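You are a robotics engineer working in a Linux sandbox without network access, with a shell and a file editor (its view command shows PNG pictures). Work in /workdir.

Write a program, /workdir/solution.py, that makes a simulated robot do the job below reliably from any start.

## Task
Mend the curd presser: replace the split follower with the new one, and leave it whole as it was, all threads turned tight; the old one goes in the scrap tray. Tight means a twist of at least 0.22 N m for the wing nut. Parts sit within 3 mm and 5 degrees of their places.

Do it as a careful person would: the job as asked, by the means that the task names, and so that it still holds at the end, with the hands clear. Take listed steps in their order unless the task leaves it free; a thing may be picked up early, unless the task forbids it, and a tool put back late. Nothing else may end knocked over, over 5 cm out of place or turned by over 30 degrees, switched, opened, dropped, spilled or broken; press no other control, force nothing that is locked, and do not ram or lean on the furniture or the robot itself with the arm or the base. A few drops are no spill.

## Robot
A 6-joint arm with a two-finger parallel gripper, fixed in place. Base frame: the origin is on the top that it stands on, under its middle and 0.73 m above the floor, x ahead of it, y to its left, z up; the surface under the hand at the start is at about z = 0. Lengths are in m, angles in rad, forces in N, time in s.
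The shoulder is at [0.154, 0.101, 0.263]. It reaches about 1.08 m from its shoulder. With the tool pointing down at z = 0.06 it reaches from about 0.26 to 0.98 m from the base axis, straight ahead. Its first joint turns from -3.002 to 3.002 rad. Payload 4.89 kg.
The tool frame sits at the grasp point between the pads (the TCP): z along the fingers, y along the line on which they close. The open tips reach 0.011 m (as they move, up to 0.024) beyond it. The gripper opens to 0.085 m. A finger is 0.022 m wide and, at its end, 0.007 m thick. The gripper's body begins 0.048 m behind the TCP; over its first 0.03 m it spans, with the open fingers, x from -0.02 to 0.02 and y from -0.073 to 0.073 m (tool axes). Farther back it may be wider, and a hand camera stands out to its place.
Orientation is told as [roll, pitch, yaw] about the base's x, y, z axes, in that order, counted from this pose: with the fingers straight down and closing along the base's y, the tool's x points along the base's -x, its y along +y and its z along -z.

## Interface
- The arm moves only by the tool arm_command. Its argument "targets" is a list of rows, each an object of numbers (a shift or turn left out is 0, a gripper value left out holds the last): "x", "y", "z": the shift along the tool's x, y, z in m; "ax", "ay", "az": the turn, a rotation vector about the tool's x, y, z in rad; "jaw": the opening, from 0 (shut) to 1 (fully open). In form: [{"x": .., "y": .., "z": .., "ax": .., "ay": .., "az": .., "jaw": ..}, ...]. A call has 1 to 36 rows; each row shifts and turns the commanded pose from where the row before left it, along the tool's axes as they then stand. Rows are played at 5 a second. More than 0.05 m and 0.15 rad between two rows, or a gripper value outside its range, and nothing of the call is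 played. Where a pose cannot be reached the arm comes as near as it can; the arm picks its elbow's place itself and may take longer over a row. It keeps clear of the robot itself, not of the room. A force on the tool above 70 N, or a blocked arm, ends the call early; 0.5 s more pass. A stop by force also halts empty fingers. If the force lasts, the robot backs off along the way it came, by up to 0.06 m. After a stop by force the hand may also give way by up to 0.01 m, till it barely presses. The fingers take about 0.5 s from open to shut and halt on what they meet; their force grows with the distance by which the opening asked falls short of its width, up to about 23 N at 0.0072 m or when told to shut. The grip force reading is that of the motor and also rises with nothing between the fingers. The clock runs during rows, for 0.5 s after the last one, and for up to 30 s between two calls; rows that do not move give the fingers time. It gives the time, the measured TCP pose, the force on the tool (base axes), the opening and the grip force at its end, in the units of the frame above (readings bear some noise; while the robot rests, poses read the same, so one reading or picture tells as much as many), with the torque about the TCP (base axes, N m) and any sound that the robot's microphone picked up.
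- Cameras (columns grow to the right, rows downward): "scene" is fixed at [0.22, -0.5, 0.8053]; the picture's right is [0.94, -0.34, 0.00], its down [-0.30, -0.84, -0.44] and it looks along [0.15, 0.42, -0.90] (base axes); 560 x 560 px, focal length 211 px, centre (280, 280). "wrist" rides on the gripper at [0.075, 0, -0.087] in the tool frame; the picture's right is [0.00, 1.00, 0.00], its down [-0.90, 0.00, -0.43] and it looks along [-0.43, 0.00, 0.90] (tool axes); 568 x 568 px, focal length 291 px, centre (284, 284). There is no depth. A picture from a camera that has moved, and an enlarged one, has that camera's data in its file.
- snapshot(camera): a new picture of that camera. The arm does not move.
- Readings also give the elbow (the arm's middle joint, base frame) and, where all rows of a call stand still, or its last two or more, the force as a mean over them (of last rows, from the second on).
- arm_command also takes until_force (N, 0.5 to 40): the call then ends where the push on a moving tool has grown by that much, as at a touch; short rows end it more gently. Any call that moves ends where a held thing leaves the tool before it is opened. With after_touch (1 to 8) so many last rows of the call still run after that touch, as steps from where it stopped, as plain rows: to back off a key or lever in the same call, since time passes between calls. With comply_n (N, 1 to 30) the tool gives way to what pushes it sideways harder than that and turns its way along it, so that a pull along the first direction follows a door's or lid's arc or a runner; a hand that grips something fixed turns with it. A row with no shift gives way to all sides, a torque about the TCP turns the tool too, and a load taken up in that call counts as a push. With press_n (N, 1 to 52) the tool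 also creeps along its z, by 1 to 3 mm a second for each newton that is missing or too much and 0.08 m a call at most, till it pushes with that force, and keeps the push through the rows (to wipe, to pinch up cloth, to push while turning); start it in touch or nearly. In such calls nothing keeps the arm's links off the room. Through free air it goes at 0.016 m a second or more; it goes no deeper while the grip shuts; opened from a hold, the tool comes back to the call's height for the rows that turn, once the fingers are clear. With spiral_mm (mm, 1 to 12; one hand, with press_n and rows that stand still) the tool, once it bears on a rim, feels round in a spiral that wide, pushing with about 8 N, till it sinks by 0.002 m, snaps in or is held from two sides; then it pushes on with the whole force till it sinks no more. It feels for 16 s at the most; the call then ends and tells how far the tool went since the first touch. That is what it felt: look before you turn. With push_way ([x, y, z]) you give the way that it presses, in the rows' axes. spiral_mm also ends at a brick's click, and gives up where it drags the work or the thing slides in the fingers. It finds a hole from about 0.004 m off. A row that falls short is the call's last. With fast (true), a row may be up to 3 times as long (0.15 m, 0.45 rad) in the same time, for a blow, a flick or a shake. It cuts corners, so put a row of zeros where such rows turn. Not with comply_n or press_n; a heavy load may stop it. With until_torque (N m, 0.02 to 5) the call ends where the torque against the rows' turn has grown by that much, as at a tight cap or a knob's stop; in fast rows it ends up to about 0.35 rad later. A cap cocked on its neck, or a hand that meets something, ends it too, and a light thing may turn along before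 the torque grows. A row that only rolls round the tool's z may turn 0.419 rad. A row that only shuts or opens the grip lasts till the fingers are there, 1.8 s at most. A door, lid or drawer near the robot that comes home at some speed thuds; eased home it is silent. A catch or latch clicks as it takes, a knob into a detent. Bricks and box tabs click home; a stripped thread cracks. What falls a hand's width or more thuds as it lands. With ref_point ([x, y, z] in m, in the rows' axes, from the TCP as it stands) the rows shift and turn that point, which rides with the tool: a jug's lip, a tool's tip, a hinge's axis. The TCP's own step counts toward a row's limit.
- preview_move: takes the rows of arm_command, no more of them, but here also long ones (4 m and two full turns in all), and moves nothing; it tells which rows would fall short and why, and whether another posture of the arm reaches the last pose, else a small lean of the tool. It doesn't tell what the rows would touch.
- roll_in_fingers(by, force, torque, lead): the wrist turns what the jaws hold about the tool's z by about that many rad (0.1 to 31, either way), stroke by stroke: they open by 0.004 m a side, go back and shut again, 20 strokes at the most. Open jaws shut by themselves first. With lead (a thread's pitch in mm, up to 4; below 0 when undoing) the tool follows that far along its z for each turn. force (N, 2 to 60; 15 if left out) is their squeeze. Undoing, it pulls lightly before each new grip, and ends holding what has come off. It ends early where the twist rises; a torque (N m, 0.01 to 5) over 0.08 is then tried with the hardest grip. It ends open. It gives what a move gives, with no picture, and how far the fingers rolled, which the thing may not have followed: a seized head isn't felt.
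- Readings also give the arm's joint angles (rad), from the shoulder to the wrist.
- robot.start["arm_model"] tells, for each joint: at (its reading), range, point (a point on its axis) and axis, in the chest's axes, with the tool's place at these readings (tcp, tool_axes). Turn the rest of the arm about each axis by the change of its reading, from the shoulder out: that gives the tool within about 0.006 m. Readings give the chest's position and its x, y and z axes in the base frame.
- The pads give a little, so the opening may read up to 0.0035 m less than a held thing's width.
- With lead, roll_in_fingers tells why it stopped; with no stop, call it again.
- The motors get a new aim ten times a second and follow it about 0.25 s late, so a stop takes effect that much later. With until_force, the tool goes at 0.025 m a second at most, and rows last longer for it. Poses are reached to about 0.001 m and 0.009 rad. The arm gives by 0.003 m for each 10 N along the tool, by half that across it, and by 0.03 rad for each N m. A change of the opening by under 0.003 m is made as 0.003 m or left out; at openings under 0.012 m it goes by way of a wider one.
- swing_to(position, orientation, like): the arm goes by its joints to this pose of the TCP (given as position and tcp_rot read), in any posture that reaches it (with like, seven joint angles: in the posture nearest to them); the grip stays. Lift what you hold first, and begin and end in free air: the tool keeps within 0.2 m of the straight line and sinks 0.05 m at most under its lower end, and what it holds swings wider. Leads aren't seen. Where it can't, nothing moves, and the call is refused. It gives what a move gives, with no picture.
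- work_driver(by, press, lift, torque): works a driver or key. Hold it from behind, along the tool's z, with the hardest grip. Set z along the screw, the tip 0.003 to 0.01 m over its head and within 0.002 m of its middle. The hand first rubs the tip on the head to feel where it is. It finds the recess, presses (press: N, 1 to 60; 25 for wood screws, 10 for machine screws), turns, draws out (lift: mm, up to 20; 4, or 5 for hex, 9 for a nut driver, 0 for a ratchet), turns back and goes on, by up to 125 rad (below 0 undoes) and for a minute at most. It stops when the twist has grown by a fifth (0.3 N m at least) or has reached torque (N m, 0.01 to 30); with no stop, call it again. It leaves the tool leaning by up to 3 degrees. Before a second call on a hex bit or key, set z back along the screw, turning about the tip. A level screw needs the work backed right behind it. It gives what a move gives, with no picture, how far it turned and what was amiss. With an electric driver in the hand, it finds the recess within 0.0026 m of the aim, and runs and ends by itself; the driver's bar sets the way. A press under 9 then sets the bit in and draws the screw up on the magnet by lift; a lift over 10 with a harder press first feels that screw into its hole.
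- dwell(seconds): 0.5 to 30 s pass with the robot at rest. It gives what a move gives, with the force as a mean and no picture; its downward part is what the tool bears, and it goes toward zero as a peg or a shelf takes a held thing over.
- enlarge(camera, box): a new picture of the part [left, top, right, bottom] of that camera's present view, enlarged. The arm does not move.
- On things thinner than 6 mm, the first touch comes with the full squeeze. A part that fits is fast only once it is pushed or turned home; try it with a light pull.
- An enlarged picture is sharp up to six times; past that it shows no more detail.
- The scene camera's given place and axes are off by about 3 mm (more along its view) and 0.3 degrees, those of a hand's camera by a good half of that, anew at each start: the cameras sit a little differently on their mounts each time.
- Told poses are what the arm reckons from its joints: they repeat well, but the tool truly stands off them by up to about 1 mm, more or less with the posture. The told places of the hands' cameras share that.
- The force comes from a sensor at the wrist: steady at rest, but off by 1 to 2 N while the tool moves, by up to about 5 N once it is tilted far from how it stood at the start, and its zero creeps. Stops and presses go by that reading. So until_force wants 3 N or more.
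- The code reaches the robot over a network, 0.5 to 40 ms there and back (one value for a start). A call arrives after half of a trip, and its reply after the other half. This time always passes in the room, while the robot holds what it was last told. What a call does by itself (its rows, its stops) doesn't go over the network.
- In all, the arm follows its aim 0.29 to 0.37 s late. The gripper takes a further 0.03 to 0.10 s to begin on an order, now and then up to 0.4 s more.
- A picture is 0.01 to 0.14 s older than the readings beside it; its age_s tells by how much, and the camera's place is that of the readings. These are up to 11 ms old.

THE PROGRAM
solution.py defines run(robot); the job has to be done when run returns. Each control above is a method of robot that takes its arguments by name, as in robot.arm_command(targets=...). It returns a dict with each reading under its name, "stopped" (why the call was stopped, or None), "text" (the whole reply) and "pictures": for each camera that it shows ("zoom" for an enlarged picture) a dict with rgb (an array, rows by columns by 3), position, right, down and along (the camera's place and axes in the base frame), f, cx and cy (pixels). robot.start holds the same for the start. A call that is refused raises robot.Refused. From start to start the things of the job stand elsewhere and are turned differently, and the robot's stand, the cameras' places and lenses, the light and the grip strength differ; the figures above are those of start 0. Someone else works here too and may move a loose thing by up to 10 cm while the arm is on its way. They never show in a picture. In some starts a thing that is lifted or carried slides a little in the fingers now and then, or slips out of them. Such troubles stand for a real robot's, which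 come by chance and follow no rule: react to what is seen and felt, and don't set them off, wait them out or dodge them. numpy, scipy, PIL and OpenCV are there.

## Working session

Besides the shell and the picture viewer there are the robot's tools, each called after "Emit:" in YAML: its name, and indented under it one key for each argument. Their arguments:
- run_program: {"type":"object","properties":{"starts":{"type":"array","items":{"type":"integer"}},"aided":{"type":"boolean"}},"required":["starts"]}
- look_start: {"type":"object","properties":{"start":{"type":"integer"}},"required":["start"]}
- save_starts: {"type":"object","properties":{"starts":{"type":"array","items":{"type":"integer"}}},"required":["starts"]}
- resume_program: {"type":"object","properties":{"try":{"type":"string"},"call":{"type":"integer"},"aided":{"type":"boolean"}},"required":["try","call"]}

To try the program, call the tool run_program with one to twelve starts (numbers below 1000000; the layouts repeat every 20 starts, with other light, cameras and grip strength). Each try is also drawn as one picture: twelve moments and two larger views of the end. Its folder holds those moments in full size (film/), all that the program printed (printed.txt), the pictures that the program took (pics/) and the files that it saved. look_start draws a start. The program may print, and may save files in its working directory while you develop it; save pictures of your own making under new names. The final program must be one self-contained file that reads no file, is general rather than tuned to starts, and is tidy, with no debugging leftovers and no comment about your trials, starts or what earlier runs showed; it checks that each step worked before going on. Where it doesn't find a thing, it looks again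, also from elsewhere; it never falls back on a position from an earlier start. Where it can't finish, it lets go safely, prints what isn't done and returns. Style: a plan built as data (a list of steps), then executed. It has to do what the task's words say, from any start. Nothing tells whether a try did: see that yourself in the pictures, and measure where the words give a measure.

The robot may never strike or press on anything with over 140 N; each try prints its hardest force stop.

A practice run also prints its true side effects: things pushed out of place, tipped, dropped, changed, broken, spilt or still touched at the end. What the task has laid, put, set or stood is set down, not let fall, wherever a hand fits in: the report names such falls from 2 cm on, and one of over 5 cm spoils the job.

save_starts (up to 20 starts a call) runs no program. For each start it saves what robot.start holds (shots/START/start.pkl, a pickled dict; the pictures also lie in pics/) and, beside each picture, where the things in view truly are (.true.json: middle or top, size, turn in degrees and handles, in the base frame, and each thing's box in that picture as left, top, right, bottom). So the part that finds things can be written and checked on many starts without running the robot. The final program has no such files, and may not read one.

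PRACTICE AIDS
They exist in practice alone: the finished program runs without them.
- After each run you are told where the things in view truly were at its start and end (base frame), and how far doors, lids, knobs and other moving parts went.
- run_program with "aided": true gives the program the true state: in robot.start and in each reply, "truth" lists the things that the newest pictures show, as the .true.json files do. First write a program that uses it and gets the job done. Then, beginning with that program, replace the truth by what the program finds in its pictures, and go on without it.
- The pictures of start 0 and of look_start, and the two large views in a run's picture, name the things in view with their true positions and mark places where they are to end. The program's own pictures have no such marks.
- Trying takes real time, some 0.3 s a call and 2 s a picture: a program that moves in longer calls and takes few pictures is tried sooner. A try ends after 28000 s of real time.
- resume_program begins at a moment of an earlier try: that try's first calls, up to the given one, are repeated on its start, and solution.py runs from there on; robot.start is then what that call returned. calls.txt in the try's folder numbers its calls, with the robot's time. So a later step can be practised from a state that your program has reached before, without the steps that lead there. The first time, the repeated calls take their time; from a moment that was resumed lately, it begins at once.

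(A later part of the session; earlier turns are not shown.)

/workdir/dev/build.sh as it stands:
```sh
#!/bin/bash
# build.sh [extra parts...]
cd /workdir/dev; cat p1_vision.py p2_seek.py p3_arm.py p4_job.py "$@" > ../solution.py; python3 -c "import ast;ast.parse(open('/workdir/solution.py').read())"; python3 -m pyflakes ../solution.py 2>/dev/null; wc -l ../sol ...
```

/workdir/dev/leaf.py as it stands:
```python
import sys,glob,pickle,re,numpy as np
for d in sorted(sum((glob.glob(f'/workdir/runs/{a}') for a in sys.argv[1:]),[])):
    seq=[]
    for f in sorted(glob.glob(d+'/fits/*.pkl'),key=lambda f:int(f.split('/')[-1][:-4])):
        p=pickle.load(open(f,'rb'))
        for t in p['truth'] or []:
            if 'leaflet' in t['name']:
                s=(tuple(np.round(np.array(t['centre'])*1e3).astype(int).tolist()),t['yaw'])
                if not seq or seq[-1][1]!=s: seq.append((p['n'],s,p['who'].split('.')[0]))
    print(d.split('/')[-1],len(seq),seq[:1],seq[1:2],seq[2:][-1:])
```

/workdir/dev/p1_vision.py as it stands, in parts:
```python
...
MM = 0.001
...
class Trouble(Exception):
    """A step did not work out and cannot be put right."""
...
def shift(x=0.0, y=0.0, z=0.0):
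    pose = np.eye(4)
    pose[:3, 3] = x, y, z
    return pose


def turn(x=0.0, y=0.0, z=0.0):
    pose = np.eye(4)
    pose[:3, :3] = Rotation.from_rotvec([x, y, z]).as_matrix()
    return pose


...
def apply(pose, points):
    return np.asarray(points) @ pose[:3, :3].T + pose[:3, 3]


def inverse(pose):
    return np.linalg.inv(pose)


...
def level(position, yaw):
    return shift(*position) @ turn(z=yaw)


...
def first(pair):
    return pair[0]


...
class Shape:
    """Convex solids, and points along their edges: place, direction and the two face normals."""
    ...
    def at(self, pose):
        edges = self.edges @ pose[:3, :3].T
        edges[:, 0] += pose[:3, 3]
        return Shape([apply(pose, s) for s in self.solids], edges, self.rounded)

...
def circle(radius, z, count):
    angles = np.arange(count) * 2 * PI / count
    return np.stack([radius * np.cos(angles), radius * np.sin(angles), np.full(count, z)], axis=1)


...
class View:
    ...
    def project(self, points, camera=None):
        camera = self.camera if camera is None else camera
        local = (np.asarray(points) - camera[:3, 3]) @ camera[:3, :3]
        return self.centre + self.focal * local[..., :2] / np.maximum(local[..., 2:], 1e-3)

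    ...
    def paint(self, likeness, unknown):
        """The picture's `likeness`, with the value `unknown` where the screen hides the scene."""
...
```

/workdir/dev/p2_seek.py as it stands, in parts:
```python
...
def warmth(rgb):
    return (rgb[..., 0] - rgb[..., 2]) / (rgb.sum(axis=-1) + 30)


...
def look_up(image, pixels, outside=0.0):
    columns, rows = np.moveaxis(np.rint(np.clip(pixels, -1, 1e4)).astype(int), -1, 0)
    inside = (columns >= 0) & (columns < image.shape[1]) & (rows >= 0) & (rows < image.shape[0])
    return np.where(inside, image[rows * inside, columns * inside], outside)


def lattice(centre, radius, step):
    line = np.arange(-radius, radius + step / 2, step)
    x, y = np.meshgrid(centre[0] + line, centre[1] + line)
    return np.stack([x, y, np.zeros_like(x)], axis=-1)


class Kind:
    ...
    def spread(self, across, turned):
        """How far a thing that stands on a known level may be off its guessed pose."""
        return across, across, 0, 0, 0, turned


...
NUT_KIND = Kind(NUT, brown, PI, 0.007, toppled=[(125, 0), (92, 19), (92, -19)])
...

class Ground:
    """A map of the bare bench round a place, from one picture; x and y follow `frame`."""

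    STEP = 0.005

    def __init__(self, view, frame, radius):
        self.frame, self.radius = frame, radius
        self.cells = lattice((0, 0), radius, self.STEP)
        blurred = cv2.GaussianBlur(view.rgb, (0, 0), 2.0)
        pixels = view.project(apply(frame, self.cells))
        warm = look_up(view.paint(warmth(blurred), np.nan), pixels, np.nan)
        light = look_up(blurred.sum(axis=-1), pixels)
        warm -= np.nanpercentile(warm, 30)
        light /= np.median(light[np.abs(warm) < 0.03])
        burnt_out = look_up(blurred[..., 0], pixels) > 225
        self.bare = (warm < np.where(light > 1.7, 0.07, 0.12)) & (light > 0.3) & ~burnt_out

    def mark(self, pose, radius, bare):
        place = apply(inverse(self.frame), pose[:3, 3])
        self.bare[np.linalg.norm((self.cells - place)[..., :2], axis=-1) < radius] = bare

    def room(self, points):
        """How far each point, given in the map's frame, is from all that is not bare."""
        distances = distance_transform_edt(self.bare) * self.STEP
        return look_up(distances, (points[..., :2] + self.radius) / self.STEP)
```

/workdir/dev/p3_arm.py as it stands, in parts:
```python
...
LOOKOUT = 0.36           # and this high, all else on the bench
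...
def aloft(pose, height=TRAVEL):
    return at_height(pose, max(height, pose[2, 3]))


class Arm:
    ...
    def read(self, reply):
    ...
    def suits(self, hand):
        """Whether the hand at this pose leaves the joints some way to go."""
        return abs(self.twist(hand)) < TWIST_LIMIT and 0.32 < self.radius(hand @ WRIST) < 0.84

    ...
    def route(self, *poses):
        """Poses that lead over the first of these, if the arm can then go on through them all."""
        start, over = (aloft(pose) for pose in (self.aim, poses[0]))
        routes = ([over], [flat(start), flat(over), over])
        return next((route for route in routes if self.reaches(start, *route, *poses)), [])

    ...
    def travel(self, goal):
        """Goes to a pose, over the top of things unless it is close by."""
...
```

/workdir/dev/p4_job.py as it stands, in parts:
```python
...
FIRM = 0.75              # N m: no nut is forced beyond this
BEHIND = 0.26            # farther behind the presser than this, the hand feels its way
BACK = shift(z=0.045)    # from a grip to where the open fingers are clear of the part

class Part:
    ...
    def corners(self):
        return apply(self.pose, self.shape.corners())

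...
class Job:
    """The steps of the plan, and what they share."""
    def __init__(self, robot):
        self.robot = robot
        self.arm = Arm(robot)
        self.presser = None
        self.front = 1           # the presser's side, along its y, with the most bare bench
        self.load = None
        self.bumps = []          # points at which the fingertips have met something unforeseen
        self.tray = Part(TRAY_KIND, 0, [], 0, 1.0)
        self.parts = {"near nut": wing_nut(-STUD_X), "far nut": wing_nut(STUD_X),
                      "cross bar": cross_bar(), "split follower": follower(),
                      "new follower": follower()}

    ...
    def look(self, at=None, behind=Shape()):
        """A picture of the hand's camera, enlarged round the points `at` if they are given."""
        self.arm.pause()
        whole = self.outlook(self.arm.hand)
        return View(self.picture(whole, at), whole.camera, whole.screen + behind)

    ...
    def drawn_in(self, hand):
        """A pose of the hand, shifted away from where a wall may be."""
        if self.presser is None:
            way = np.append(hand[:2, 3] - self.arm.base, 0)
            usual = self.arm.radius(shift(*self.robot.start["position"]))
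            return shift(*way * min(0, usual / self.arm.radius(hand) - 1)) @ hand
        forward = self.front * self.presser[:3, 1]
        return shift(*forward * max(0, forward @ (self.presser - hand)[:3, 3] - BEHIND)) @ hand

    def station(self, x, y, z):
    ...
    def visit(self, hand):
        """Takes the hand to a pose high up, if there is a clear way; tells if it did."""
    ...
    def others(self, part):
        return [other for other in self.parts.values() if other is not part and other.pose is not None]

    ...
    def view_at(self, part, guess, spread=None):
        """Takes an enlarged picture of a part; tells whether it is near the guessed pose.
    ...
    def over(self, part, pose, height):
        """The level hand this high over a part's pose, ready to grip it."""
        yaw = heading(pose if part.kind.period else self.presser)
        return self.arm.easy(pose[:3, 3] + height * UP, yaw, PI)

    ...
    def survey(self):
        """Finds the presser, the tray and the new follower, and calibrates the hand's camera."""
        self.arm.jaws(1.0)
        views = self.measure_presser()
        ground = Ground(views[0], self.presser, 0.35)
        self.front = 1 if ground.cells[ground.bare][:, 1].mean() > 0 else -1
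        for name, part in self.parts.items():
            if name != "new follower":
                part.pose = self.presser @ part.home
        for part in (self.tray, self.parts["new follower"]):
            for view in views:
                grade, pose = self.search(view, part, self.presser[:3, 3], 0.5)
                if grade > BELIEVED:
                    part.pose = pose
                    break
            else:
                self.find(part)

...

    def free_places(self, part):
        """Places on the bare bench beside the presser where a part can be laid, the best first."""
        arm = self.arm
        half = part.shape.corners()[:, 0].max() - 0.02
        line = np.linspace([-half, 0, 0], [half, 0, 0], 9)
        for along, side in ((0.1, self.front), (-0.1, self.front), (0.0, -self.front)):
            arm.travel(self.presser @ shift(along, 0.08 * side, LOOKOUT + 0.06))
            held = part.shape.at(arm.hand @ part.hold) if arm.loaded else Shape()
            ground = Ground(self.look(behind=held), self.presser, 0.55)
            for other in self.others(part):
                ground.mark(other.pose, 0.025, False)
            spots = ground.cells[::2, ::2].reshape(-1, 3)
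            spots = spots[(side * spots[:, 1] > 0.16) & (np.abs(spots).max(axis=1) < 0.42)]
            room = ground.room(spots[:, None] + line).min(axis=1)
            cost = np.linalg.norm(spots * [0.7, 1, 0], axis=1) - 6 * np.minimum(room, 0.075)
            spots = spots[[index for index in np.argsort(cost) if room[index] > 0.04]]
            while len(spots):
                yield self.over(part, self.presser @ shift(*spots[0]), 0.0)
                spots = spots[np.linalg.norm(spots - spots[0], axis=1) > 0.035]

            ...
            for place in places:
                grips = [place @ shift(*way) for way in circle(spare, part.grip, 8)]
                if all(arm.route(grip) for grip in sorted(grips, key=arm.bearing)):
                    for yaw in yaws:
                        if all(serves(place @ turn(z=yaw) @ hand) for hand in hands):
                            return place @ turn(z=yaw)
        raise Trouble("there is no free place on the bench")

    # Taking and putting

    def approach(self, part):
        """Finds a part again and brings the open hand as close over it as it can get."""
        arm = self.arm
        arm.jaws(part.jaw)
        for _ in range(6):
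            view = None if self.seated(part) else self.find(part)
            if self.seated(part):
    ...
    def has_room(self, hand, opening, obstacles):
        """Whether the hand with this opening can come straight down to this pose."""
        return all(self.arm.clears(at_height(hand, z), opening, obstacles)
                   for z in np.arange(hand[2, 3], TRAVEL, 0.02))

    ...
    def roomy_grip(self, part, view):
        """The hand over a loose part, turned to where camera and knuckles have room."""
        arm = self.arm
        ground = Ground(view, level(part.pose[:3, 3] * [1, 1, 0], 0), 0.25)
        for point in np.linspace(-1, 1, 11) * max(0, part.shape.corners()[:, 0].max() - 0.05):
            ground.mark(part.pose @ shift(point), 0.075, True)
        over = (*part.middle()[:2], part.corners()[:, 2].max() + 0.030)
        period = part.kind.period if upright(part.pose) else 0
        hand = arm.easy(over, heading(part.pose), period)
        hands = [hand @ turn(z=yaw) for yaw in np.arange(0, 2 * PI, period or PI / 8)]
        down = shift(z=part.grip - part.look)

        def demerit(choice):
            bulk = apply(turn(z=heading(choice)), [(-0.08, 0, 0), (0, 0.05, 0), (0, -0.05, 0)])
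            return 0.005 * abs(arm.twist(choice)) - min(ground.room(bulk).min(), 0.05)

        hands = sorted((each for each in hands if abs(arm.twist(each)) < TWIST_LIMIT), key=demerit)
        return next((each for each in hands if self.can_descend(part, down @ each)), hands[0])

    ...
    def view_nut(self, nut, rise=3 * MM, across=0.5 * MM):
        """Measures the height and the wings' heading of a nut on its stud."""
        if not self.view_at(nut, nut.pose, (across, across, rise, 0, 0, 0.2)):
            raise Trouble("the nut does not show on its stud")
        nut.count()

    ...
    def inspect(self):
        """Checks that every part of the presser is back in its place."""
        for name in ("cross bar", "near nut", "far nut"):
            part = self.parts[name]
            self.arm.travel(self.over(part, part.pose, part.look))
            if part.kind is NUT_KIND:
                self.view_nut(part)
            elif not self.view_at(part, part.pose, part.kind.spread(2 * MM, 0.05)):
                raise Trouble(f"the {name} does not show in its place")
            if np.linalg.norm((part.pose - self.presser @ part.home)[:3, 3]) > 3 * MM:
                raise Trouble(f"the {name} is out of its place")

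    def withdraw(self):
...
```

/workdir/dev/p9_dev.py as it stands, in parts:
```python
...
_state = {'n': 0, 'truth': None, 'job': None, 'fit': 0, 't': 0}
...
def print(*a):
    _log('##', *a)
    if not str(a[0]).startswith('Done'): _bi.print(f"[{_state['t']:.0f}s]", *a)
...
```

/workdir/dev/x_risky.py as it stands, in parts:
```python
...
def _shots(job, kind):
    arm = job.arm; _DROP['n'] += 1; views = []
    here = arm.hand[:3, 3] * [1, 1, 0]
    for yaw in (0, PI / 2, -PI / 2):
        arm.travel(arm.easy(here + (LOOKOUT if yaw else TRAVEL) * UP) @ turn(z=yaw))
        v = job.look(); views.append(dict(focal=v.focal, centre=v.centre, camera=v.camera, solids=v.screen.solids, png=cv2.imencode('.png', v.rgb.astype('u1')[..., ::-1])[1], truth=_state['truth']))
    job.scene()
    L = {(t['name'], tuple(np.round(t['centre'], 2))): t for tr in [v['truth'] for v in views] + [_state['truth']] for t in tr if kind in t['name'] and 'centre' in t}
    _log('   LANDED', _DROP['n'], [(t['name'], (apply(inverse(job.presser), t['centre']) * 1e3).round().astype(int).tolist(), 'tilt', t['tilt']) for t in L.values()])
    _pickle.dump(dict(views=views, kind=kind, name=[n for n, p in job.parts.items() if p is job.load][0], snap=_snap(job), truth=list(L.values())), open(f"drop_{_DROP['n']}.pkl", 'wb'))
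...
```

```bash
cd /workdir/dev && python3 - <<'E'
s=open('p4_job.py').read()
a=s.index('    def free_places(self, part):'); b=s.index('    # Taking and putting')
new='''    def bench(self, part):
        """A map of the bare bench in front of the presser, seen from several sides."""
        arm = self.arm
        ground = Ground(self.presser, 0.55)
        for along, forward in ((-0.1, 0.08), (0.1, 0.08), (0.25, 0.20)):
            if self.visit(self.presser @ shift(along, forward * self.front, LOOKOUT + 0.06)):
                held = part.shape.at(arm.hand @ part.hold) if arm.loaded else Shape()
                ground.add(self.look(behind=held))
        for other in self.others(part):
            ground.mark(other.pose, 0.025, False)
        return ground

    def free_places(self, part):
        """Places in front of the presser where a part can be laid, the best first."""
        ground = self.bench(part)
        half = part.shape.corners()[:, 0].max() - 0.02
        line = np.linspace([-half, 0, 0], [half, 0, 0], 9)
        spots = ground.cells[::2, ::2].reshape(-1, 3)
        spots = spots[(self.front * spots[:, 1] > 0.16) & (np.abs(spots).max(axis=1) < 0.42)]
        room = ground.room(spots[:, None] + line).min(axis=1)
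        cost = np.linalg.norm(spots * [0.7, 1, 0], axis=1) - 6 * np.minimum(room, 0.075)
        spots = spots[[index for index in np.argsort(cost) if room[index] > 0.04]]
        while len(spots):
            yield self.over(part, self.presser @ shift(*spots[0]), 0.0)
            spots = spots[np.linalg.norm(spots - spots[0], axis=1) > 0.035]

    def free_place(self, part, hands, yaws=(0,)):
        """A free place, turned so that there is room for these hands, given in its frame.

        If it can be, it is so far within reach that the part may still be pushed about.
        """
        arm = self.arm
        obstacles = self.obstacles(part, 0.0)

        def serves(hand):
            return (arm.suits(hand) and self.has_room(hand, part.jaw, obstacles)
                    and arm.route(hand, hand @ BACK, aloft(hand @ BACK)))

        for spare, place in itertools.product((0.1, 0.05, 0.01), self.free_places(part)):
            grips = [place @ shift(*way) for way in circle(spare, part.grip, 8)]
            if all(arm.route(grip) for grip in sorted(grips, key=arm.bearing)):
                for yaw in yaws:
                    if all(serves(place @ turn(z=yaw) @ hand) for hand in hands):
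                        return place @ turn(z=yaw)
        raise Trouble("there is no free place on the bench")

'''
s=s[:a]+new+s[b:]
s=s.replace("ground = Ground(views[0], self.presser, 0.35)","ground = Ground(self.presser, 0.35, views[0])")
s=s.replace("ground = Ground(view, level(part.pose[:3, 3] * [1, 1, 0], 0), 0.25)","ground = Ground(level(part.pose[:3, 3] * [1, 1, 0], 0), 0.25, view)")
s=s.replace("ground = Ground(self.presser, 0.55)\n        for along, forward in ((-0.1, 0.08), (0.1, 0.08), (0.25, 0.20)):\n            if self.visit(self.presser @ shift(along, forward * self.front, LOOKOUT + 0.06)):\n                held = part.shape.at(arm.hand @ part.hold) if arm.loaded else Shape()\n                ground.add(self.look(behind=held))\n",
"views = []\n        for along, forward in ((-0.1, 0.08), (0.1, 0.08), (0.25, 0.20)):\n            if self.visit(self.presser @ shift(along, forward * self.front, LOOKOUT + 0.06)):\n                held = part.shape.at(arm.hand @ part.hold) if arm.loaded else Shape()\n                views.append(self.look(behind=held))\n        ground = Ground(self.presser, 0.55, *views)\n")
s=s.replace('''BEHIND = 0.26            # farther behind the presser than this, the hand feels its way
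''','''BEHIND = 0.12, 0.26      # how far behind the presser the hand goes freely, when low and when high
''')
s=s.replace('''        """A pose of the hand, shifted away from where a wall may be."""''','''        """A pose of the hand, shifted away from where a wall or tall things may be."""''')
s=s.replace('''        return shift(*forward * max(0, forward @ (self.presser - hand)[:3, 3] - BEHIND)) @ hand
''','''        excess = forward @ (self.presser - hand)[:3, 3] - BEHIND[int(hand[2, 3] > LOOKOUT - MM)]
        return shift(*forward * max(0, excess)) @ hand
''')
s=s.replace('''        for name in ("cross bar", "near nut", "far nut"):
            part = self.parts[name]
            self.arm.travel(self.over(part, part.pose, part.look))
            if part.kind is NUT_KIND:
                self.view_nut(part)
            elif not self.view_at(part, part.pose, part.kind.spread(2 * MM, 0.05)):
                raise Trouble(f"the {name} does not show in its place")
            if np.linalg.norm((part.pose - self.presser @ part.home)[:3, 3]) > 3 * MM:
''','''        for name in ("cross bar", "near nut", "far nut"):
            part = self.parts[name]
            home = self.presser @ part.home
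            self.arm.travel(self.over(part, part.pose, part.look))
            if part.kind is NUT_KIND:
                self.view_nut(part)
            elif not self.view_at(part, home, part.kind.spread(2 * MM, 0.05)):
                raise Trouble(f"the {name} does not show in its place")
            if np.linalg.norm((part.pose - home)[:3, 3]) > 3 * MM:
''')
open('p4_job.py','w').write(s)

s=open('p2_seek.py').read()
a=s.index('class Ground:'); b=s.index('    def mark(self, pose')
s=s[:a]+'''class Ground:
    """A map of where the bench shows bare in any of some views; x and y follow `frame`."""

    STEP = 0.005

    def __init__(self, frame, radius, *views):
        self.frame, self.radius = frame, radius
        self.cells = lattice((0, 0), radius, self.STEP)
        self.bare = np.zeros(self.cells.shape[:2], bool)
        for view in views:
            blurred = cv2.GaussianBlur(view.rgb, (0, 0), 2.0)
            pixels = view.project(apply(frame, self.cells))
            warm = look_up(view.paint(warmth(blurred), np.nan), pixels, np.nan)
            light = look_up(blurred.sum(axis=-1), pixels)
            warm -= np.nanpercentile(warm, 30)
            light /= np.median(light[np.abs(warm) < 0.03])
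            burnt_out = look_up(blurred[..., 0], pixels) > 225
            self.bare |= (warm < np.where(light > 1.7, 0.07, 0.12)) & (light > 0.3) & ~burnt_out

'''+s[b:]
open('p2_seek.py','w').write(s)
E
grep -n "Ground(" p*.py
cat > x_place.py <<'E'
def _run(robot):
    job = Job(robot); arm = job.arm
    job.survey()
    grounds = []; views = []
    bench = job.bench; look = job.look
    def _b(part):
        g = bench(part); grounds.append(g); return g
    def _l(*a, **k):
        v = look(*a, **k); views.append(v); return v
    job.bench = _b; job.look = _l
    out = []
    for name in ('near nut', 'far nut', 'cross bar'):
        part = job.parts[name]; n0 = _state['n']
        try:
            part.pose = job.free_place(part, [shift(z=part.grip)])
            out.append(f"{name} {np.round((inverse(job.presser) @ part.pose)[:2, 3], 2).tolist()} calls {_state['n'] - n0}")
        except Trouble as t:
            out.append(f'{name} {t}')
    _bi.print(out, len(views))
    g = grounds[-1]; im = np.repeat(g.bare[:, :, None], 3, 2).astype('u1') * 255
    for name in ('near nut', 'far nut', 'cross bar'):
        p = job.parts[name]
        q = (apply(inverse(job.presser) @ p.pose, p.shape.corners())[:, :2] + 0.55) / 0.005
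        cv2.fillConvexPoly(im, cv2.convexHull(q.astype(np.int32)), (0, 0, 255))
    cv2.imwrite('map.png', np.hstack([cv2.resize(v.rgb.astype('u1')[..., ::-1], (330, 330)) for v in views[-3:]] + [cv2.resize(im[::-1].copy(), (330, 330))]))
E
./build.sh p9_dev.py x_place.py
```

```text
p4_job.py:262:        ground = Ground(self.presser, 0.35, views[0])
p4_job.py:318:        ground = Ground(self.presser, 0.55, *views)
p4_job.py:404:        ground = Ground(level(part.pose[:3, 3] * [1, 1, 0], 0), 0.25, view)
1830 ../solution.py
```

Emit:
run_program:
  starts: [0,1,2,3,6,11,13,15,17,18]
  aided: true

```text
start 0: the program ran to its end; ended at 60 s after 207 calls; force stops 0; side effects: none; picture: runs/036_start0/film.png
truly, at the start (base frame, m): curd mould middle [0.3, -0.42, 0.062], turned -90.0 degrees; new follower middle [0.135, -0.546, 0.033], turned -158.0 degrees; cross bar middle [0.3, -0.42, 0.147], turned -90.0 degrees; wing nut middle [0.3, -0.335, 0.166], turned -90.0 degrees; wing nut middle [0.3, -0.505, 0.166], turned -90.0 degrees; split follower middle [0.3, -0.42, 0.105], turned -90.0 degrees; scrap top [0.405, -0.15, 0.004], turned -90.0 degrees
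truly, at the end (base frame, m): curd mould middle [0.3, -0.42, 0.062], turned -90.0 degrees; new follower middle [0.135, -0.546, 0.033], turned -158.0 degrees; cross bar middle [0.3, -0.42, 0.147], turned -90.0 degrees; wing nut middle [0.3, -0.335, 0.166], turned -90.0 degrees; wing nut middle [0.3, -0.505, 0.166], turned -90.0 degrees; split follower middle [0.3, -0.42, 0.105], turned -90.0 degrees; scrap top [0.405, -0.15, 0.004], turned -90.0 degrees
['near nut [0.25, -0.17] calls 47', 'far nut [0.35, -0.17] calls 68', 'cross bar [0.33, -0.27] calls 71'] 9
end at 60.2 calls 207

start 1: the program ran to its end; ended at 70 s after 583 calls; force stops 0; side effects: none; picture: runs/036_start1/film.png
truly, at the start (base frame, m): curd mould middle [0.25, -0.47, 0.062], turned -90.0 degrees; new follower middle [0.121, -0.676, 0.033], turned 158.0 degrees; cross bar middle [0.25, -0.47, 0.147], turned -90.0 degrees; wing nut middle [0.25, -0.385, 0.166], turned -90.0 degrees; wing nut middle [0.25, -0.555, 0.166], turned -90.0 degrees; split follower middle [0.25, -0.47, 0.105], turned -90.0 degrees; scrap top [0.355, -0.2, 0.004], turned -90.0 degrees; scrap tray middle [0.355, -0.2, 0.015], turned -90.0 degrees
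truly, at the end (base frame, m): curd mould middle [0.25, -0.47, 0.062], turned -90.0 degrees; new follower middle [0.121, -0.676, 0.033], turned 158.0 degrees; cross bar middle [0.25, -0.47, 0.147], turned -90.0 degrees; wing nut middle [0.25, -0.385, 0.166], turned -90.0 degrees; wing nut middle [0.25, -0.555, 0.166], turned -90.0 degrees; split follower middle [0.25, -0.47, 0.105], turned -90.0 degrees; scrap top [0.355, -0.2, 0.004], turned -90.0 degrees
['near nut [0.31, -0.21] calls 117', 'far nut [0.08, -0.17] calls 283', 'cross bar [0.32, -0.28] calls 162'] 9
end at 67.5 calls 583

start 2: the program ran to its end; ended at 60 s after 654 calls; force stops 0; side effects: none; picture: runs/036_start2/film.png
truly, at the start (base frame, m): curd mould middle [0.2, -0.57, 0.062], turned -90.0 degrees; new follower middle [0.178, -0.83, 0.033], turned 125.0 degrees; cross bar middle [0.2, -0.57, 0.147], turned -90.0 degrees; wing nut middle [0.2, -0.485, 0.166], turned -90.0 degrees; wing nut middle [0.2, -0.655, 0.166], turned -90.0 degrees; split follower middle [0.2, -0.57, 0.105], turned -90.0 degrees; scrap top [0.305, -0.3, 0.004], turned -90.0 degrees; scrap tray middle [0.305, -0.3, 0.015], turned -90.0 degrees
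truly, at the end (base frame, m): curd mould middle [0.2, -0.57, 0.062], turned -90.0 degrees; new follower middle [0.178, -0.83, 0.033], turned 125.0 degrees; cross bar middle [0.2, -0.57, 0.147], turned -90.0 degrees; wing nut middle [0.2, -0.485, 0.166], turned -90.0 degrees; wing nut middle [0.2, -0.655, 0.166], turned -90.0 degrees; split follower middle [0.2, -0.57, 0.105], turned -90.0 degrees; scrap top [0.305, -0.3, 0.004], turned -90.0 degrees
['near nut [0.16, -0.17] calls 46', 'far nut [0.22, -0.19] calls 284', 'cross bar [0.22, -0.29] calls 303'] 9
end at 59.4 calls 654

start 3: the program ran to its end; ended at 72 s after 364 calls; force stops 0; side effects: none; picture: runs/036_start3/film.png
truly, at the start (base frame, m): curd mould middle [0.25, -0.42, 0.062], turned -90.0 degrees; new follower middle [0.23, -0.65, 0.033], turned 169.0 degrees; cross bar middle [0.25, -0.42, 0.147], turned -90.0 degrees; wing nut middle [0.25, -0.335, 0.166], turned -90.0 degrees; wing nut middle [0.25, -0.505, 0.166], turned -90.0 degrees; split follower middle [0.25, -0.42, 0.105], turned -90.0 degrees; scrap top [0.355, -0.15, 0.004], turned -90.0 degrees
truly, at the end (base frame, m): curd mould middle [0.25, -0.42, 0.062], turned -90.0 degrees; new follower middle [0.23, -0.65, 0.033], turned 169.0 degrees; cross bar middle [0.25, -0.42, 0.147], turned -90.0 degrees; wing nut middle [0.25, -0.335, 0.166], turned -90.0 degrees; wing nut middle [0.25, -0.505, 0.166], turned -90.0 degrees; split follower middle [0.25, -0.42, 0.105], turned -90.0 degrees; scrap top [0.355, -0.15, 0.004], turned -90.0 degrees
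['near nut [0.24, -0.17] calls 71', 'far nut [0.34, -0.17] calls 98', 'cross bar [0.33, -0.24] calls 174'] 9
end at 66.6 calls 364

start 6: the program ran to its end; ended at 61 s after 94 calls; force stops 0; side effects: none; picture: runs/036_start6/film.png
truly, at the start (base frame, m): curd mould middle [0.57, 0.2, 0.062], turned 0.0 degrees; new follower middle [0.811, 0.202, 0.033], turned -72.0 degrees; cross bar middle [0.57, 0.2, 0.147], turned 0.0 degrees; wing nut middle [0.485, 0.2, 0.166], turned 0.0 degrees; wing nut middle [0.655, 0.2, 0.166], turned 0.0 degrees; split follower middle [0.57, 0.2, 0.105], turned 0.0 degrees; scrap top [0.3, 0.305, 0.004], turned 0.0 degrees
truly, at the end (base frame, m): curd mould middle [0.57, 0.2, 0.062], turned 0.0 degrees; new follower middle [0.811, 0.202, 0.033], turned -72.0 degrees; cross bar middle [0.57, 0.2, 0.147], turned 0.0 degrees; wing nut middle [0.655, 0.2, 0.166], turned 0.0 degrees; split follower middle [0.57, 0.2, 0.105], turned 0.0 degrees; scrap top [0.3, 0.305, 0.004], turned 0.0 degrees
['near nut [0.0, -0.17] calls 25', 'far nut [-0.1, -0.17] calls 24', 'cross bar [0.19, -0.17] calls 24'] 9
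end at 60.2 calls 94

start 11: the program ran to its end; ended at 73 s after 358 calls; force stops 0; side effects: none; picture: runs/036_start11/film.png
truly, at the start (base frame, m): curd mould middle [0.25, -0.42, 0.062], turned -90.0 degrees; new follower middle [0.248, -0.658, 0.033], turned -62.0 degrees; cross bar middle [0.25, -0.42, 0.147], turned -90.0 degrees; wing nut middle [0.25, -0.505, 0.166], turned -90.0 degrees; split follower middle [0.25, -0.42, 0.105], turned -90.0 degrees; scrap top [0.355, -0.15, 0.004], turned -90.0 degrees
truly, at the end (base frame, m): curd mould middle [0.25, -0.42, 0.062], turned -90.0 degrees; new follower middle [0.248, -0.658, 0.033], turned -62.0 degrees; cross bar middle [0.25, -0.42, 0.147], turned -90.0 degrees; wing nut middle [0.25, -0.505, 0.166], turned -90.0 degrees; split follower middle [0.25, -0.42, 0.105], turned -90.0 degrees; scrap top [0.355, -0.15, 0.004], turned -90.0 degrees
['near nut [0.24, -0.17] calls 71', 'far nut [0.34, -0.17] calls 94', 'cross bar [0.33, -0.24] calls 172'] 9
end at 66.1 calls 358

start 13: the program ran to its end; ended at 61 s after 284 calls; force stops 0; side effects: none; picture: runs/036_start13/film.png
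truly, at the start (base frame, m): curd mould middle [0.25, -0.57, 0.062], turned -90.0 degrees; new follower middle [0.195, -0.875, 0.033], turned -162.0 degrees; cross bar middle [0.25, -0.57, 0.147], turned -90.0 degrees; wing nut middle [0.25, -0.485, 0.166], turned -90.0 degrees; wing nut middle [0.25, -0.655, 0.166], turned -90.0 degrees; split follower middle [0.25, -0.57, 0.105], turned -90.0 degrees; scrap top [0.355, -0.3, 0.004], turned -90.0 degrees; scrap tray middle [0.355, -0.3, 0.015], turned -90.0 degrees
truly, at the end (base frame, m): curd mould middle [0.25, -0.57, 0.062], turned -90.0 degrees; new follower middle [0.195, -0.875, 0.033], turned -162.0 degrees; cross bar middle [0.25, -0.57, 0.147], turned -90.0 degrees; wing nut middle [0.25, -0.485, 0.166], turned -90.0 degrees; wing nut middle [0.25, -0.655, 0.166], turned -90.0 degrees; split follower middle [0.25, -0.57, 0.105], turned -90.0 degrees; scrap top [0.355, -0.3, 0.004], turned -90.0 degrees
['near nut [0.08, -0.17] calls 33', 'far nut [0.18, -0.17] calls 38', 'cross bar [0.18, -0.24] calls 192'] 9
end at 59.3 calls 284

start 15: the program ran to its end; ended at 78 s after 594 calls; force stops 0; side effects: none; picture: runs/036_start15/film.png
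truly, at the start (base frame, m): curd mould middle [0.2, -0.57, 0.062], turned -90.0 degrees; new follower middle [0.117, -0.785, 0.033], turned 59.0 degrees; cross bar middle [0.2, -0.57, 0.147], turned -90.0 degrees; wing nut middle [0.2, -0.485, 0.166], turned -90.0 degrees; wing nut middle [0.2, -0.655, 0.166], turned -90.0 degrees; split follower middle [0.2, -0.57, 0.105], turned -90.0 degrees; scrap top [0.305, -0.3, 0.004], turned -90.0 degrees
truly, at the end (base frame, m): curd mould middle [0.2, -0.57, 0.062], turned -90.0 degrees; new follower middle [0.117, -0.785, 0.033], turned 59.0 degrees; cross bar middle [0.2, -0.57, 0.147], turned -90.0 degrees; wing nut middle [0.2, -0.485, 0.166], turned -90.0 degrees; wing nut middle [0.2, -0.655, 0.166], turned -90.0 degrees; split follower middle [0.2, -0.57, 0.105], turned -90.0 degrees; scrap top [0.305, -0.3, 0.004], turned -90.0 degrees
['near nut [0.22, -0.21] calls 89', 'far nut [0.16, -0.17] calls 182', 'cross bar [0.21, -0.31] calls 301'] 9
end at 69.1 calls 594

start 17: the program ran to its end; ended at 68 s after 664 calls; force stops 0; side effects: none; picture: runs/036_start17/film.png
truly, at the start (base frame, m): curd mould middle [0.2, -0.57, 0.062], turned -90.0 degrees; new follower middle [0.152, -0.817, 0.033], turned -51.0 degrees; cross bar middle [0.2, -0.57, 0.147], turned -90.0 degrees; wing nut middle [0.2, -0.485, 0.166], turned -90.0 degrees; wing nut middle [0.2, -0.655, 0.166], turned -90.0 degrees; split follower middle [0.2, -0.57, 0.105], turned -90.0 degrees; scrap top [0.305, -0.3, 0.004], turned -90.0 degrees
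truly, at the end (base frame, m): curd mould middle [0.2, -0.57, 0.062], turned -90.0 degrees; new follower middle [0.152, -0.817, 0.033], turned -51.0 degrees; cross bar middle [0.2, -0.57, 0.147], turned -90.0 degrees; wing nut middle [0.2, -0.485, 0.166], turned -90.0 degrees; wing nut middle [0.2, -0.655, 0.166], turned -90.0 degrees; split follower middle [0.2, -0.57, 0.105], turned -90.0 degrees; scrap top [0.305, -0.3, 0.004], turned -90.0 degrees
['near nut [0.16, -0.17] calls 46', 'far nut [0.22, -0.19] calls 289', 'cross bar [0.22, -0.29] calls 307'] 9
end at 64.0 calls 664

start 18: the program ran to its end; ended at 61 s after 128 calls; force stops 0; side effects: none; picture: runs/036_start18/film.png
truly, at the start (base frame, m): curd mould middle [0.3, -0.52, 0.062], turned -90.0 degrees; new follower middle [0.161, -0.732, 0.033], turned 147.0 degrees; cross bar middle [0.3, -0.52, 0.147], turned -90.0 degrees; wing nut middle [0.3, -0.435, 0.166], turned -90.0 degrees; wing nut middle [0.3, -0.605, 0.166], turned -90.0 degrees; split follower middle [0.3, -0.52, 0.105], turned -90.0 degrees; scrap top [0.405, -0.25, 0.004], turned -90.0 degrees; scrap tray middle [0.405, -0.25, 0.015], turned -90.0 degrees
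truly, at the end (base frame, m): curd mould middle [0.3, -0.52, 0.062], turned -90.0 degrees; new follower middle [0.161, -0.732, 0.033], turned 147.0 degrees; cross bar middle [0.3, -0.52, 0.147], turned -90.0 degrees; wing nut middle [0.3, -0.435, 0.166], turned -90.0 degrees; wing nut middle [0.3, -0.605, 0.166], turned -90.0 degrees; split follower middle [0.3, -0.52, 0.105], turned -90.0 degrees; scrap top [0.405, -0.25, 0.004], turned -90.0 degrees
['near nut [0.0, -0.17] calls 25', 'far nut [0.1, -0.19] calls 28', 'cross bar [0.25, -0.27] calls 54'] 9
end at 59.9 calls 128
```

```bash
cd /workdir && python3 - <<'E'
import cv2,numpy as np
ims=[cv2.imread(f'runs/036_start{s}/map.png') for s in (0,1,3,15,6)]
cv2.imwrite('dev/maps.png',np.vstack(ims))
E
```

```text
(no output)
```

View /workdir/dev/maps.png

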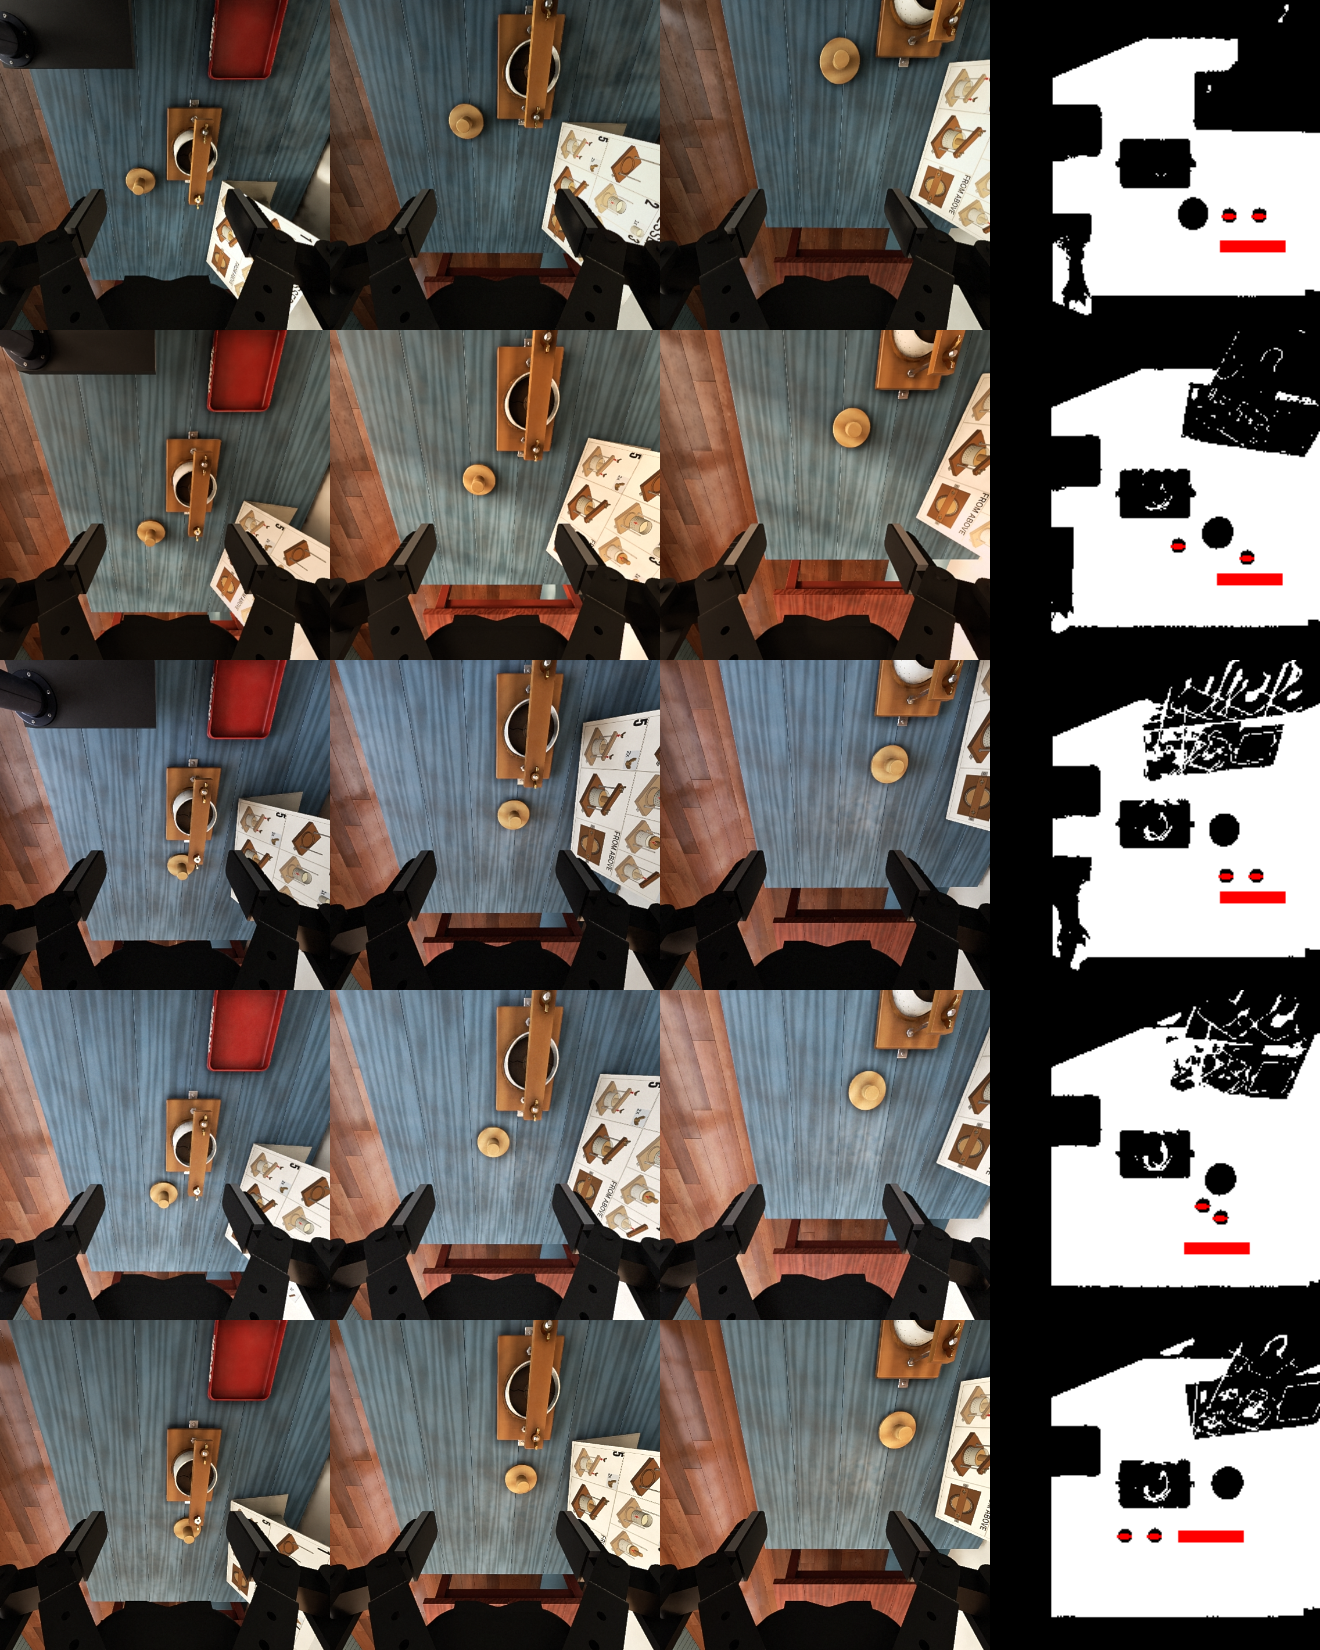

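```bash
cd /workdir/dev && ./build.sh p9_dev.py
```

```text
1805 ../solution.py
```

Emit:
run_program:
  starts: [12,13,11,15,1,0]
  aided: true

```text
start 12: the program ran to its end; ended at 1079 s after 930 calls; force stops 0; side effects: none; picture: runs/037_start12/film.png
truly, at the start (base frame, m): curd mould middle [0.3, -0.52, 0.062], turned -90.0 degrees; new follower middle [0.326, -0.786, 0.033], turned -83.0 degrees; cross bar middle [0.3, -0.52, 0.147], turned -90.0 degrees; wing nut middle [0.3, -0.435, 0.166], turned -90.0 degrees; wing nut middle [0.3, -0.605, 0.166], turned -90.0 degrees; split follower middle [0.3, -0.52, 0.105], turned -90.0 degrees; scrap top [0.405, -0.25, 0.004], turned -90.0 degrees
truly, at the end (base frame, m): curd mould middle [0.3, -0.52, 0.061], turned -90.0 degrees; new follower middle [0.3, -0.521, 0.105], turned -90.0 degrees; cross bar middle [0.301, -0.52, 0.147], turned -90.0 degrees; wing nut middle [0.3, -0.435, 0.166], turned -125.0 degrees; wing nut middle [0.3, -0.605, 0.166], turned 58.0 degrees; split follower middle [0.405, -0.249, 0.037], turned -90.0 degrees; scrap top [0.405, -0.25, 0.004], turned -90.0 degrees; leaflet middle [0.548, -0.726, 0.133], turned -85.0 degrees
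[176s]   it slipped from the fingers
[1036s]   it holds 0.57 N m
[1062s]   it holds 0.50 N m
end at 1079.0 calls 930

start 13: the program ran to its end; ended at 1042 s after 1010 calls; force stops 0; side effects: none; picture: runs/037_start13/film.png
truly, at the start (base frame, m): curd mould middle [0.25, -0.57, 0.062], turned -90.0 degrees; new follower middle [0.195, -0.875, 0.033], turned -162.0 degrees; cross bar middle [0.25, -0.57, 0.147], turned -90.0 degrees; wing nut middle [0.25, -0.485, 0.166], turned -90.0 degrees; wing nut middle [0.25, -0.655, 0.166], turned -90.0 degrees; split follower middle [0.25, -0.57, 0.105], turned -90.0 degrees; scrap top [0.355, -0.3, 0.004], turned -90.0 degrees; scrap tray middle [0.355, -0.3, 0.015], turned -90.0 degrees
truly, at the end (base frame, m): curd mould middle [0.25, -0.57, 0.061], turned -90.0 degrees; new follower middle [0.251, -0.571, 0.105], turned -162.0 degrees; cross bar middle [0.251, -0.571, 0.147], turned -90.0 degrees; wing nut middle [0.25, -0.485, 0.166], turned -129.0 degrees; wing nut middle [0.25, -0.655, 0.166], turned 57.0 degrees; leaflet middle [0.48, -0.761, 0.133], turned -79.0 degrees
[736s]   it slipped from the fingers
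[999s]   it holds 0.54 N m
[1024s]   it holds 0.51 N m
end at 1041.8 calls 1010

start 11: the program ran to its end; ended at 934 s after 923 calls; force stops 0; side effects: none; picture: runs/037_start11/film.png
truly, at the start (base frame, m): curd mould middle [0.25, -0.42, 0.062], turned -90.0 degrees; new follower middle [0.248, -0.658, 0.033], turned -62.0 degrees; cross bar middle [0.25, -0.42, 0.147], turned -90.0 degrees; wing nut middle [0.25, -0.505, 0.166], turned -90.0 degrees; split follower middle [0.25, -0.42, 0.105], turned -90.0 degrees; scrap top [0.355, -0.15, 0.004], turned -90.0 degrees
truly, at the end (base frame, m): curd mould middle [0.25, -0.42, 0.061], turned -90.0 degrees; new follower middle [0.25, -0.42, 0.105], turned -22.0 degrees; cross bar middle [0.249, -0.421, 0.147], turned -90.0 degrees; wing nut middle [0.25, -0.335, 0.166], turned -128.0 degrees; wing nut middle [0.25, -0.505, 0.166], turned -127.0 degrees; leaflet middle [0.54, -0.684, 0.133], turned -85.0 degrees
[888s]   it holds 0.66 N m
[916s]   it holds 0.53 N m
end at 933.9 calls 923

start 15: the program ran to its end; ended at 974 s after 1248 calls; force stops 0; side effects: none; picture: runs/037_start15/film.png
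truly, at the start (base frame, m): curd mould middle [0.2, -0.57, 0.062], turned -90.0 degrees; new follower middle [0.117, -0.785, 0.033], turned 59.0 degrees; cross bar middle [0.2, -0.57, 0.147], turned -90.0 degrees; wing nut middle [0.2, -0.485, 0.166], turned -90.0 degrees; wing nut middle [0.2, -0.655, 0.166], turned -90.0 degrees; split follower middle [0.2, -0.57, 0.105], turned -90.0 degrees; scrap top [0.305, -0.3, 0.004], turned -90.0 degrees
truly, at the end (base frame, m): curd mould middle [0.199, -0.571, 0.061], turned -90.0 degrees; new follower middle [0.199, -0.572, 0.105], turned 42.0 degrees; cross bar middle [0.2, -0.571, 0.147], turned -90.0 degrees; wing nut middle [0.2, -0.485, 0.166], turned 52.0 degrees; wing nut middle [0.2, -0.655, 0.166], turned -122.0 degrees; split follower middle [0.305, -0.3, 0.037], turned -90.0 degrees; leaflet middle [0.485, -0.807, 0.133], turned -94.0 degrees
[930s]   it holds 0.59 N m
[956s]   it holds 0.51 N m
end at 973.6 calls 1248

start 1: the program ran to its end; ended at 939 s after 1283 calls; force stops 0; side effects: none; picture: runs/037_start1/film.png
truly, at the start (base frame, m): curd mould middle [0.25, -0.47, 0.062], turned -90.0 degrees; new follower middle [0.121, -0.676, 0.033], turned 158.0 degrees; cross bar middle [0.25, -0.47, 0.147], turned -90.0 degrees; wing nut middle [0.25, -0.385, 0.166], turned -90.0 degrees; wing nut middle [0.25, -0.555, 0.166], turned -90.0 degrees; split follower middle [0.25, -0.47, 0.105], turned -90.0 degrees; scrap top [0.355, -0.2, 0.004], turned -90.0 degrees; scrap tray middle [0.355, -0.2, 0.015], turned -90.0 degrees
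truly, at the end (base frame, m): curd mould middle [0.25, -0.47, 0.061], turned -90.0 degrees; new follower middle [0.25, -0.472, 0.105], turned 164.0 degrees; cross bar middle [0.25, -0.471, 0.147], turned -90.0 degrees; wing nut middle [0.25, -0.385, 0.166], turned -134.0 degrees; wing nut middle [0.25, -0.555, 0.166], turned 65.0 degrees; split follower middle [0.357, -0.201, 0.037], turned -90.0 degrees; leaflet middle [0.496, -0.774, 0.133], turned -99.0 degrees
[889s]   it holds 0.51 N m
[922s]   it holds 0.51 N m
end at 939.1 calls 1283

start 0: the program ran to its end; ended at 965 s after 856 calls; force stops 0; side effects: none; picture: runs/037_start0/film.png
truly, at the start (base frame, m): curd mould middle [0.3, -0.42, 0.062], turned -90.0 degrees; new follower middle [0.135, -0.546, 0.033], turned -158.0 degrees; cross bar middle [0.3, -0.42, 0.147], turned -90.0 degrees; wing nut middle [0.3, -0.335, 0.166], turned -90.0 degrees; wing nut middle [0.3, -0.505, 0.166], turned -90.0 degrees; split follower middle [0.3, -0.42, 0.105], turned -90.0 degrees; scrap top [0.405, -0.15, 0.004], turned -90.0 degrees
truly, at the end (base frame, m): curd mould middle [0.3, -0.42, 0.061], turned -90.0 degrees; new follower middle [0.301, -0.421, 0.105], turned -130.0 degrees; cross bar middle [0.3, -0.42, 0.147], turned -90.0 degrees; wing nut middle [0.3, -0.335, 0.166], turned -118.0 degrees; wing nut middle [0.3, -0.505, 0.166], turned -127.0 degrees; leaflet middle [0.507, -0.759, 0.133], turned -91.0 degrees
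[917s]   it holds 0.50 N m
[948s]   it holds 0.59 N m
end at 965.3 calls 856
```

```bash
cd /workdir/dev && python3 leaf.py '037_*' && ./build.sh && python3 - <<'E'
import ast,re,collections
src=open('/workdir/solution.py').read()
t=ast.parse(src)
words=collections.Counter(re.findall(r'[A-Za-z_]\w*',re.sub(r'""".*?"""','',re.sub(r'#.*','',src),flags=re.S)))
for n in ast.walk(t):
    if isinstance(n,(ast.FunctionDef,ast.ClassDef)) and words[n.name]<2: print('unused def',n.name)
for n in t.body:
    if isinstance(n,ast.Assign):
        for m in ast.walk(n.targets[0]):
            if isinstance(m,ast.Name) and words[m.id]<2: print('unused const',m.id)
    if isinstance(n,(ast.Import,ast.ImportFrom)):
        for a in n.names:
            if words[(a.asname or a.name)]<2: print('unused import',a.name)
for f in ast.walk(t):
    if isinstance(f,ast.FunctionDef):
        st={m.id for m in ast.walk(f) if isinstance(m,ast.Name) and isinstance(m.ctx,ast.Store)}|{a.arg for a in f.args.args}
        ld={m.id for m in ast.walk(f) if isinstance(m,ast.Name) and isinstance(m.ctx,ast.Load)}
        if st-ld-{'_','self'}: print('unused local',f.name,st-ld-{'_','self'})
at=collections.defaultdict(set)
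for m in ast.walk(t):
    if isinstance(m,ast.Attribute): at[m.attr].add(type(m.ctx).__name__)
print('attrs never read',[a for a,c in at.items() if 'Load' not in c])
for i,l in enumerate(src.split('\n'),1):
    if len(l)>100: print(i,len(l),l.strip()[:60])
E
```

```text
037_start0 1 [(21, ((507, -759, 133), -91.0), 'search')] [] []
037_start1 1 [(21, ((496, -774, 133), -99.0), 'search')] [] []
037_start11 1 [(21, ((540, -684, 133), -85.0), 'search')] [] []
037_start12 1 [(5, ((548, -726, 133), -85.0), 'measure_presser')] [] []
037_start13 1 [(5, ((480, -761, 133), -79.0), 'measure_presser')] [] []
037_start15 1 [(22, ((485, -807, 133), -94.0), 'search')] [] []
1720 ../solution.py
unused def __add__
attrs never read []
234 103 MOULD_WALL = sum((block(0.004, 0.022, BOARD_TOP, MOULD_TOP +
326 102 hidden = cv2.resize(hidden.astype(np.uint8), (width, height)
548 101 """The poses among `places` with the highest `score(turned r
606 102 pose for seeker in seekers for rest in kind.rests for pose i
733 104 if elbows[:, 2].min() < 0.08 or (np.linalg.norm(points[:, No
1004 103 return [other for other in self.parts.values() if other is n
1035 101 """Supports and poses for a part: on its seat, in the whole 
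1038 105 taken = any(self.seated(other) and other.kind is part.kind a
1040 101 if not taken and apart(seat, shift(*centre)) < 0.12 and view
1278 102 tips = [(i * 0.008, j * (arm.gap / 2 + 0.004), -tip_reach(ar
1583 103 free = self.holds(nut) and self.roll(stroke, **({} if way > 
```

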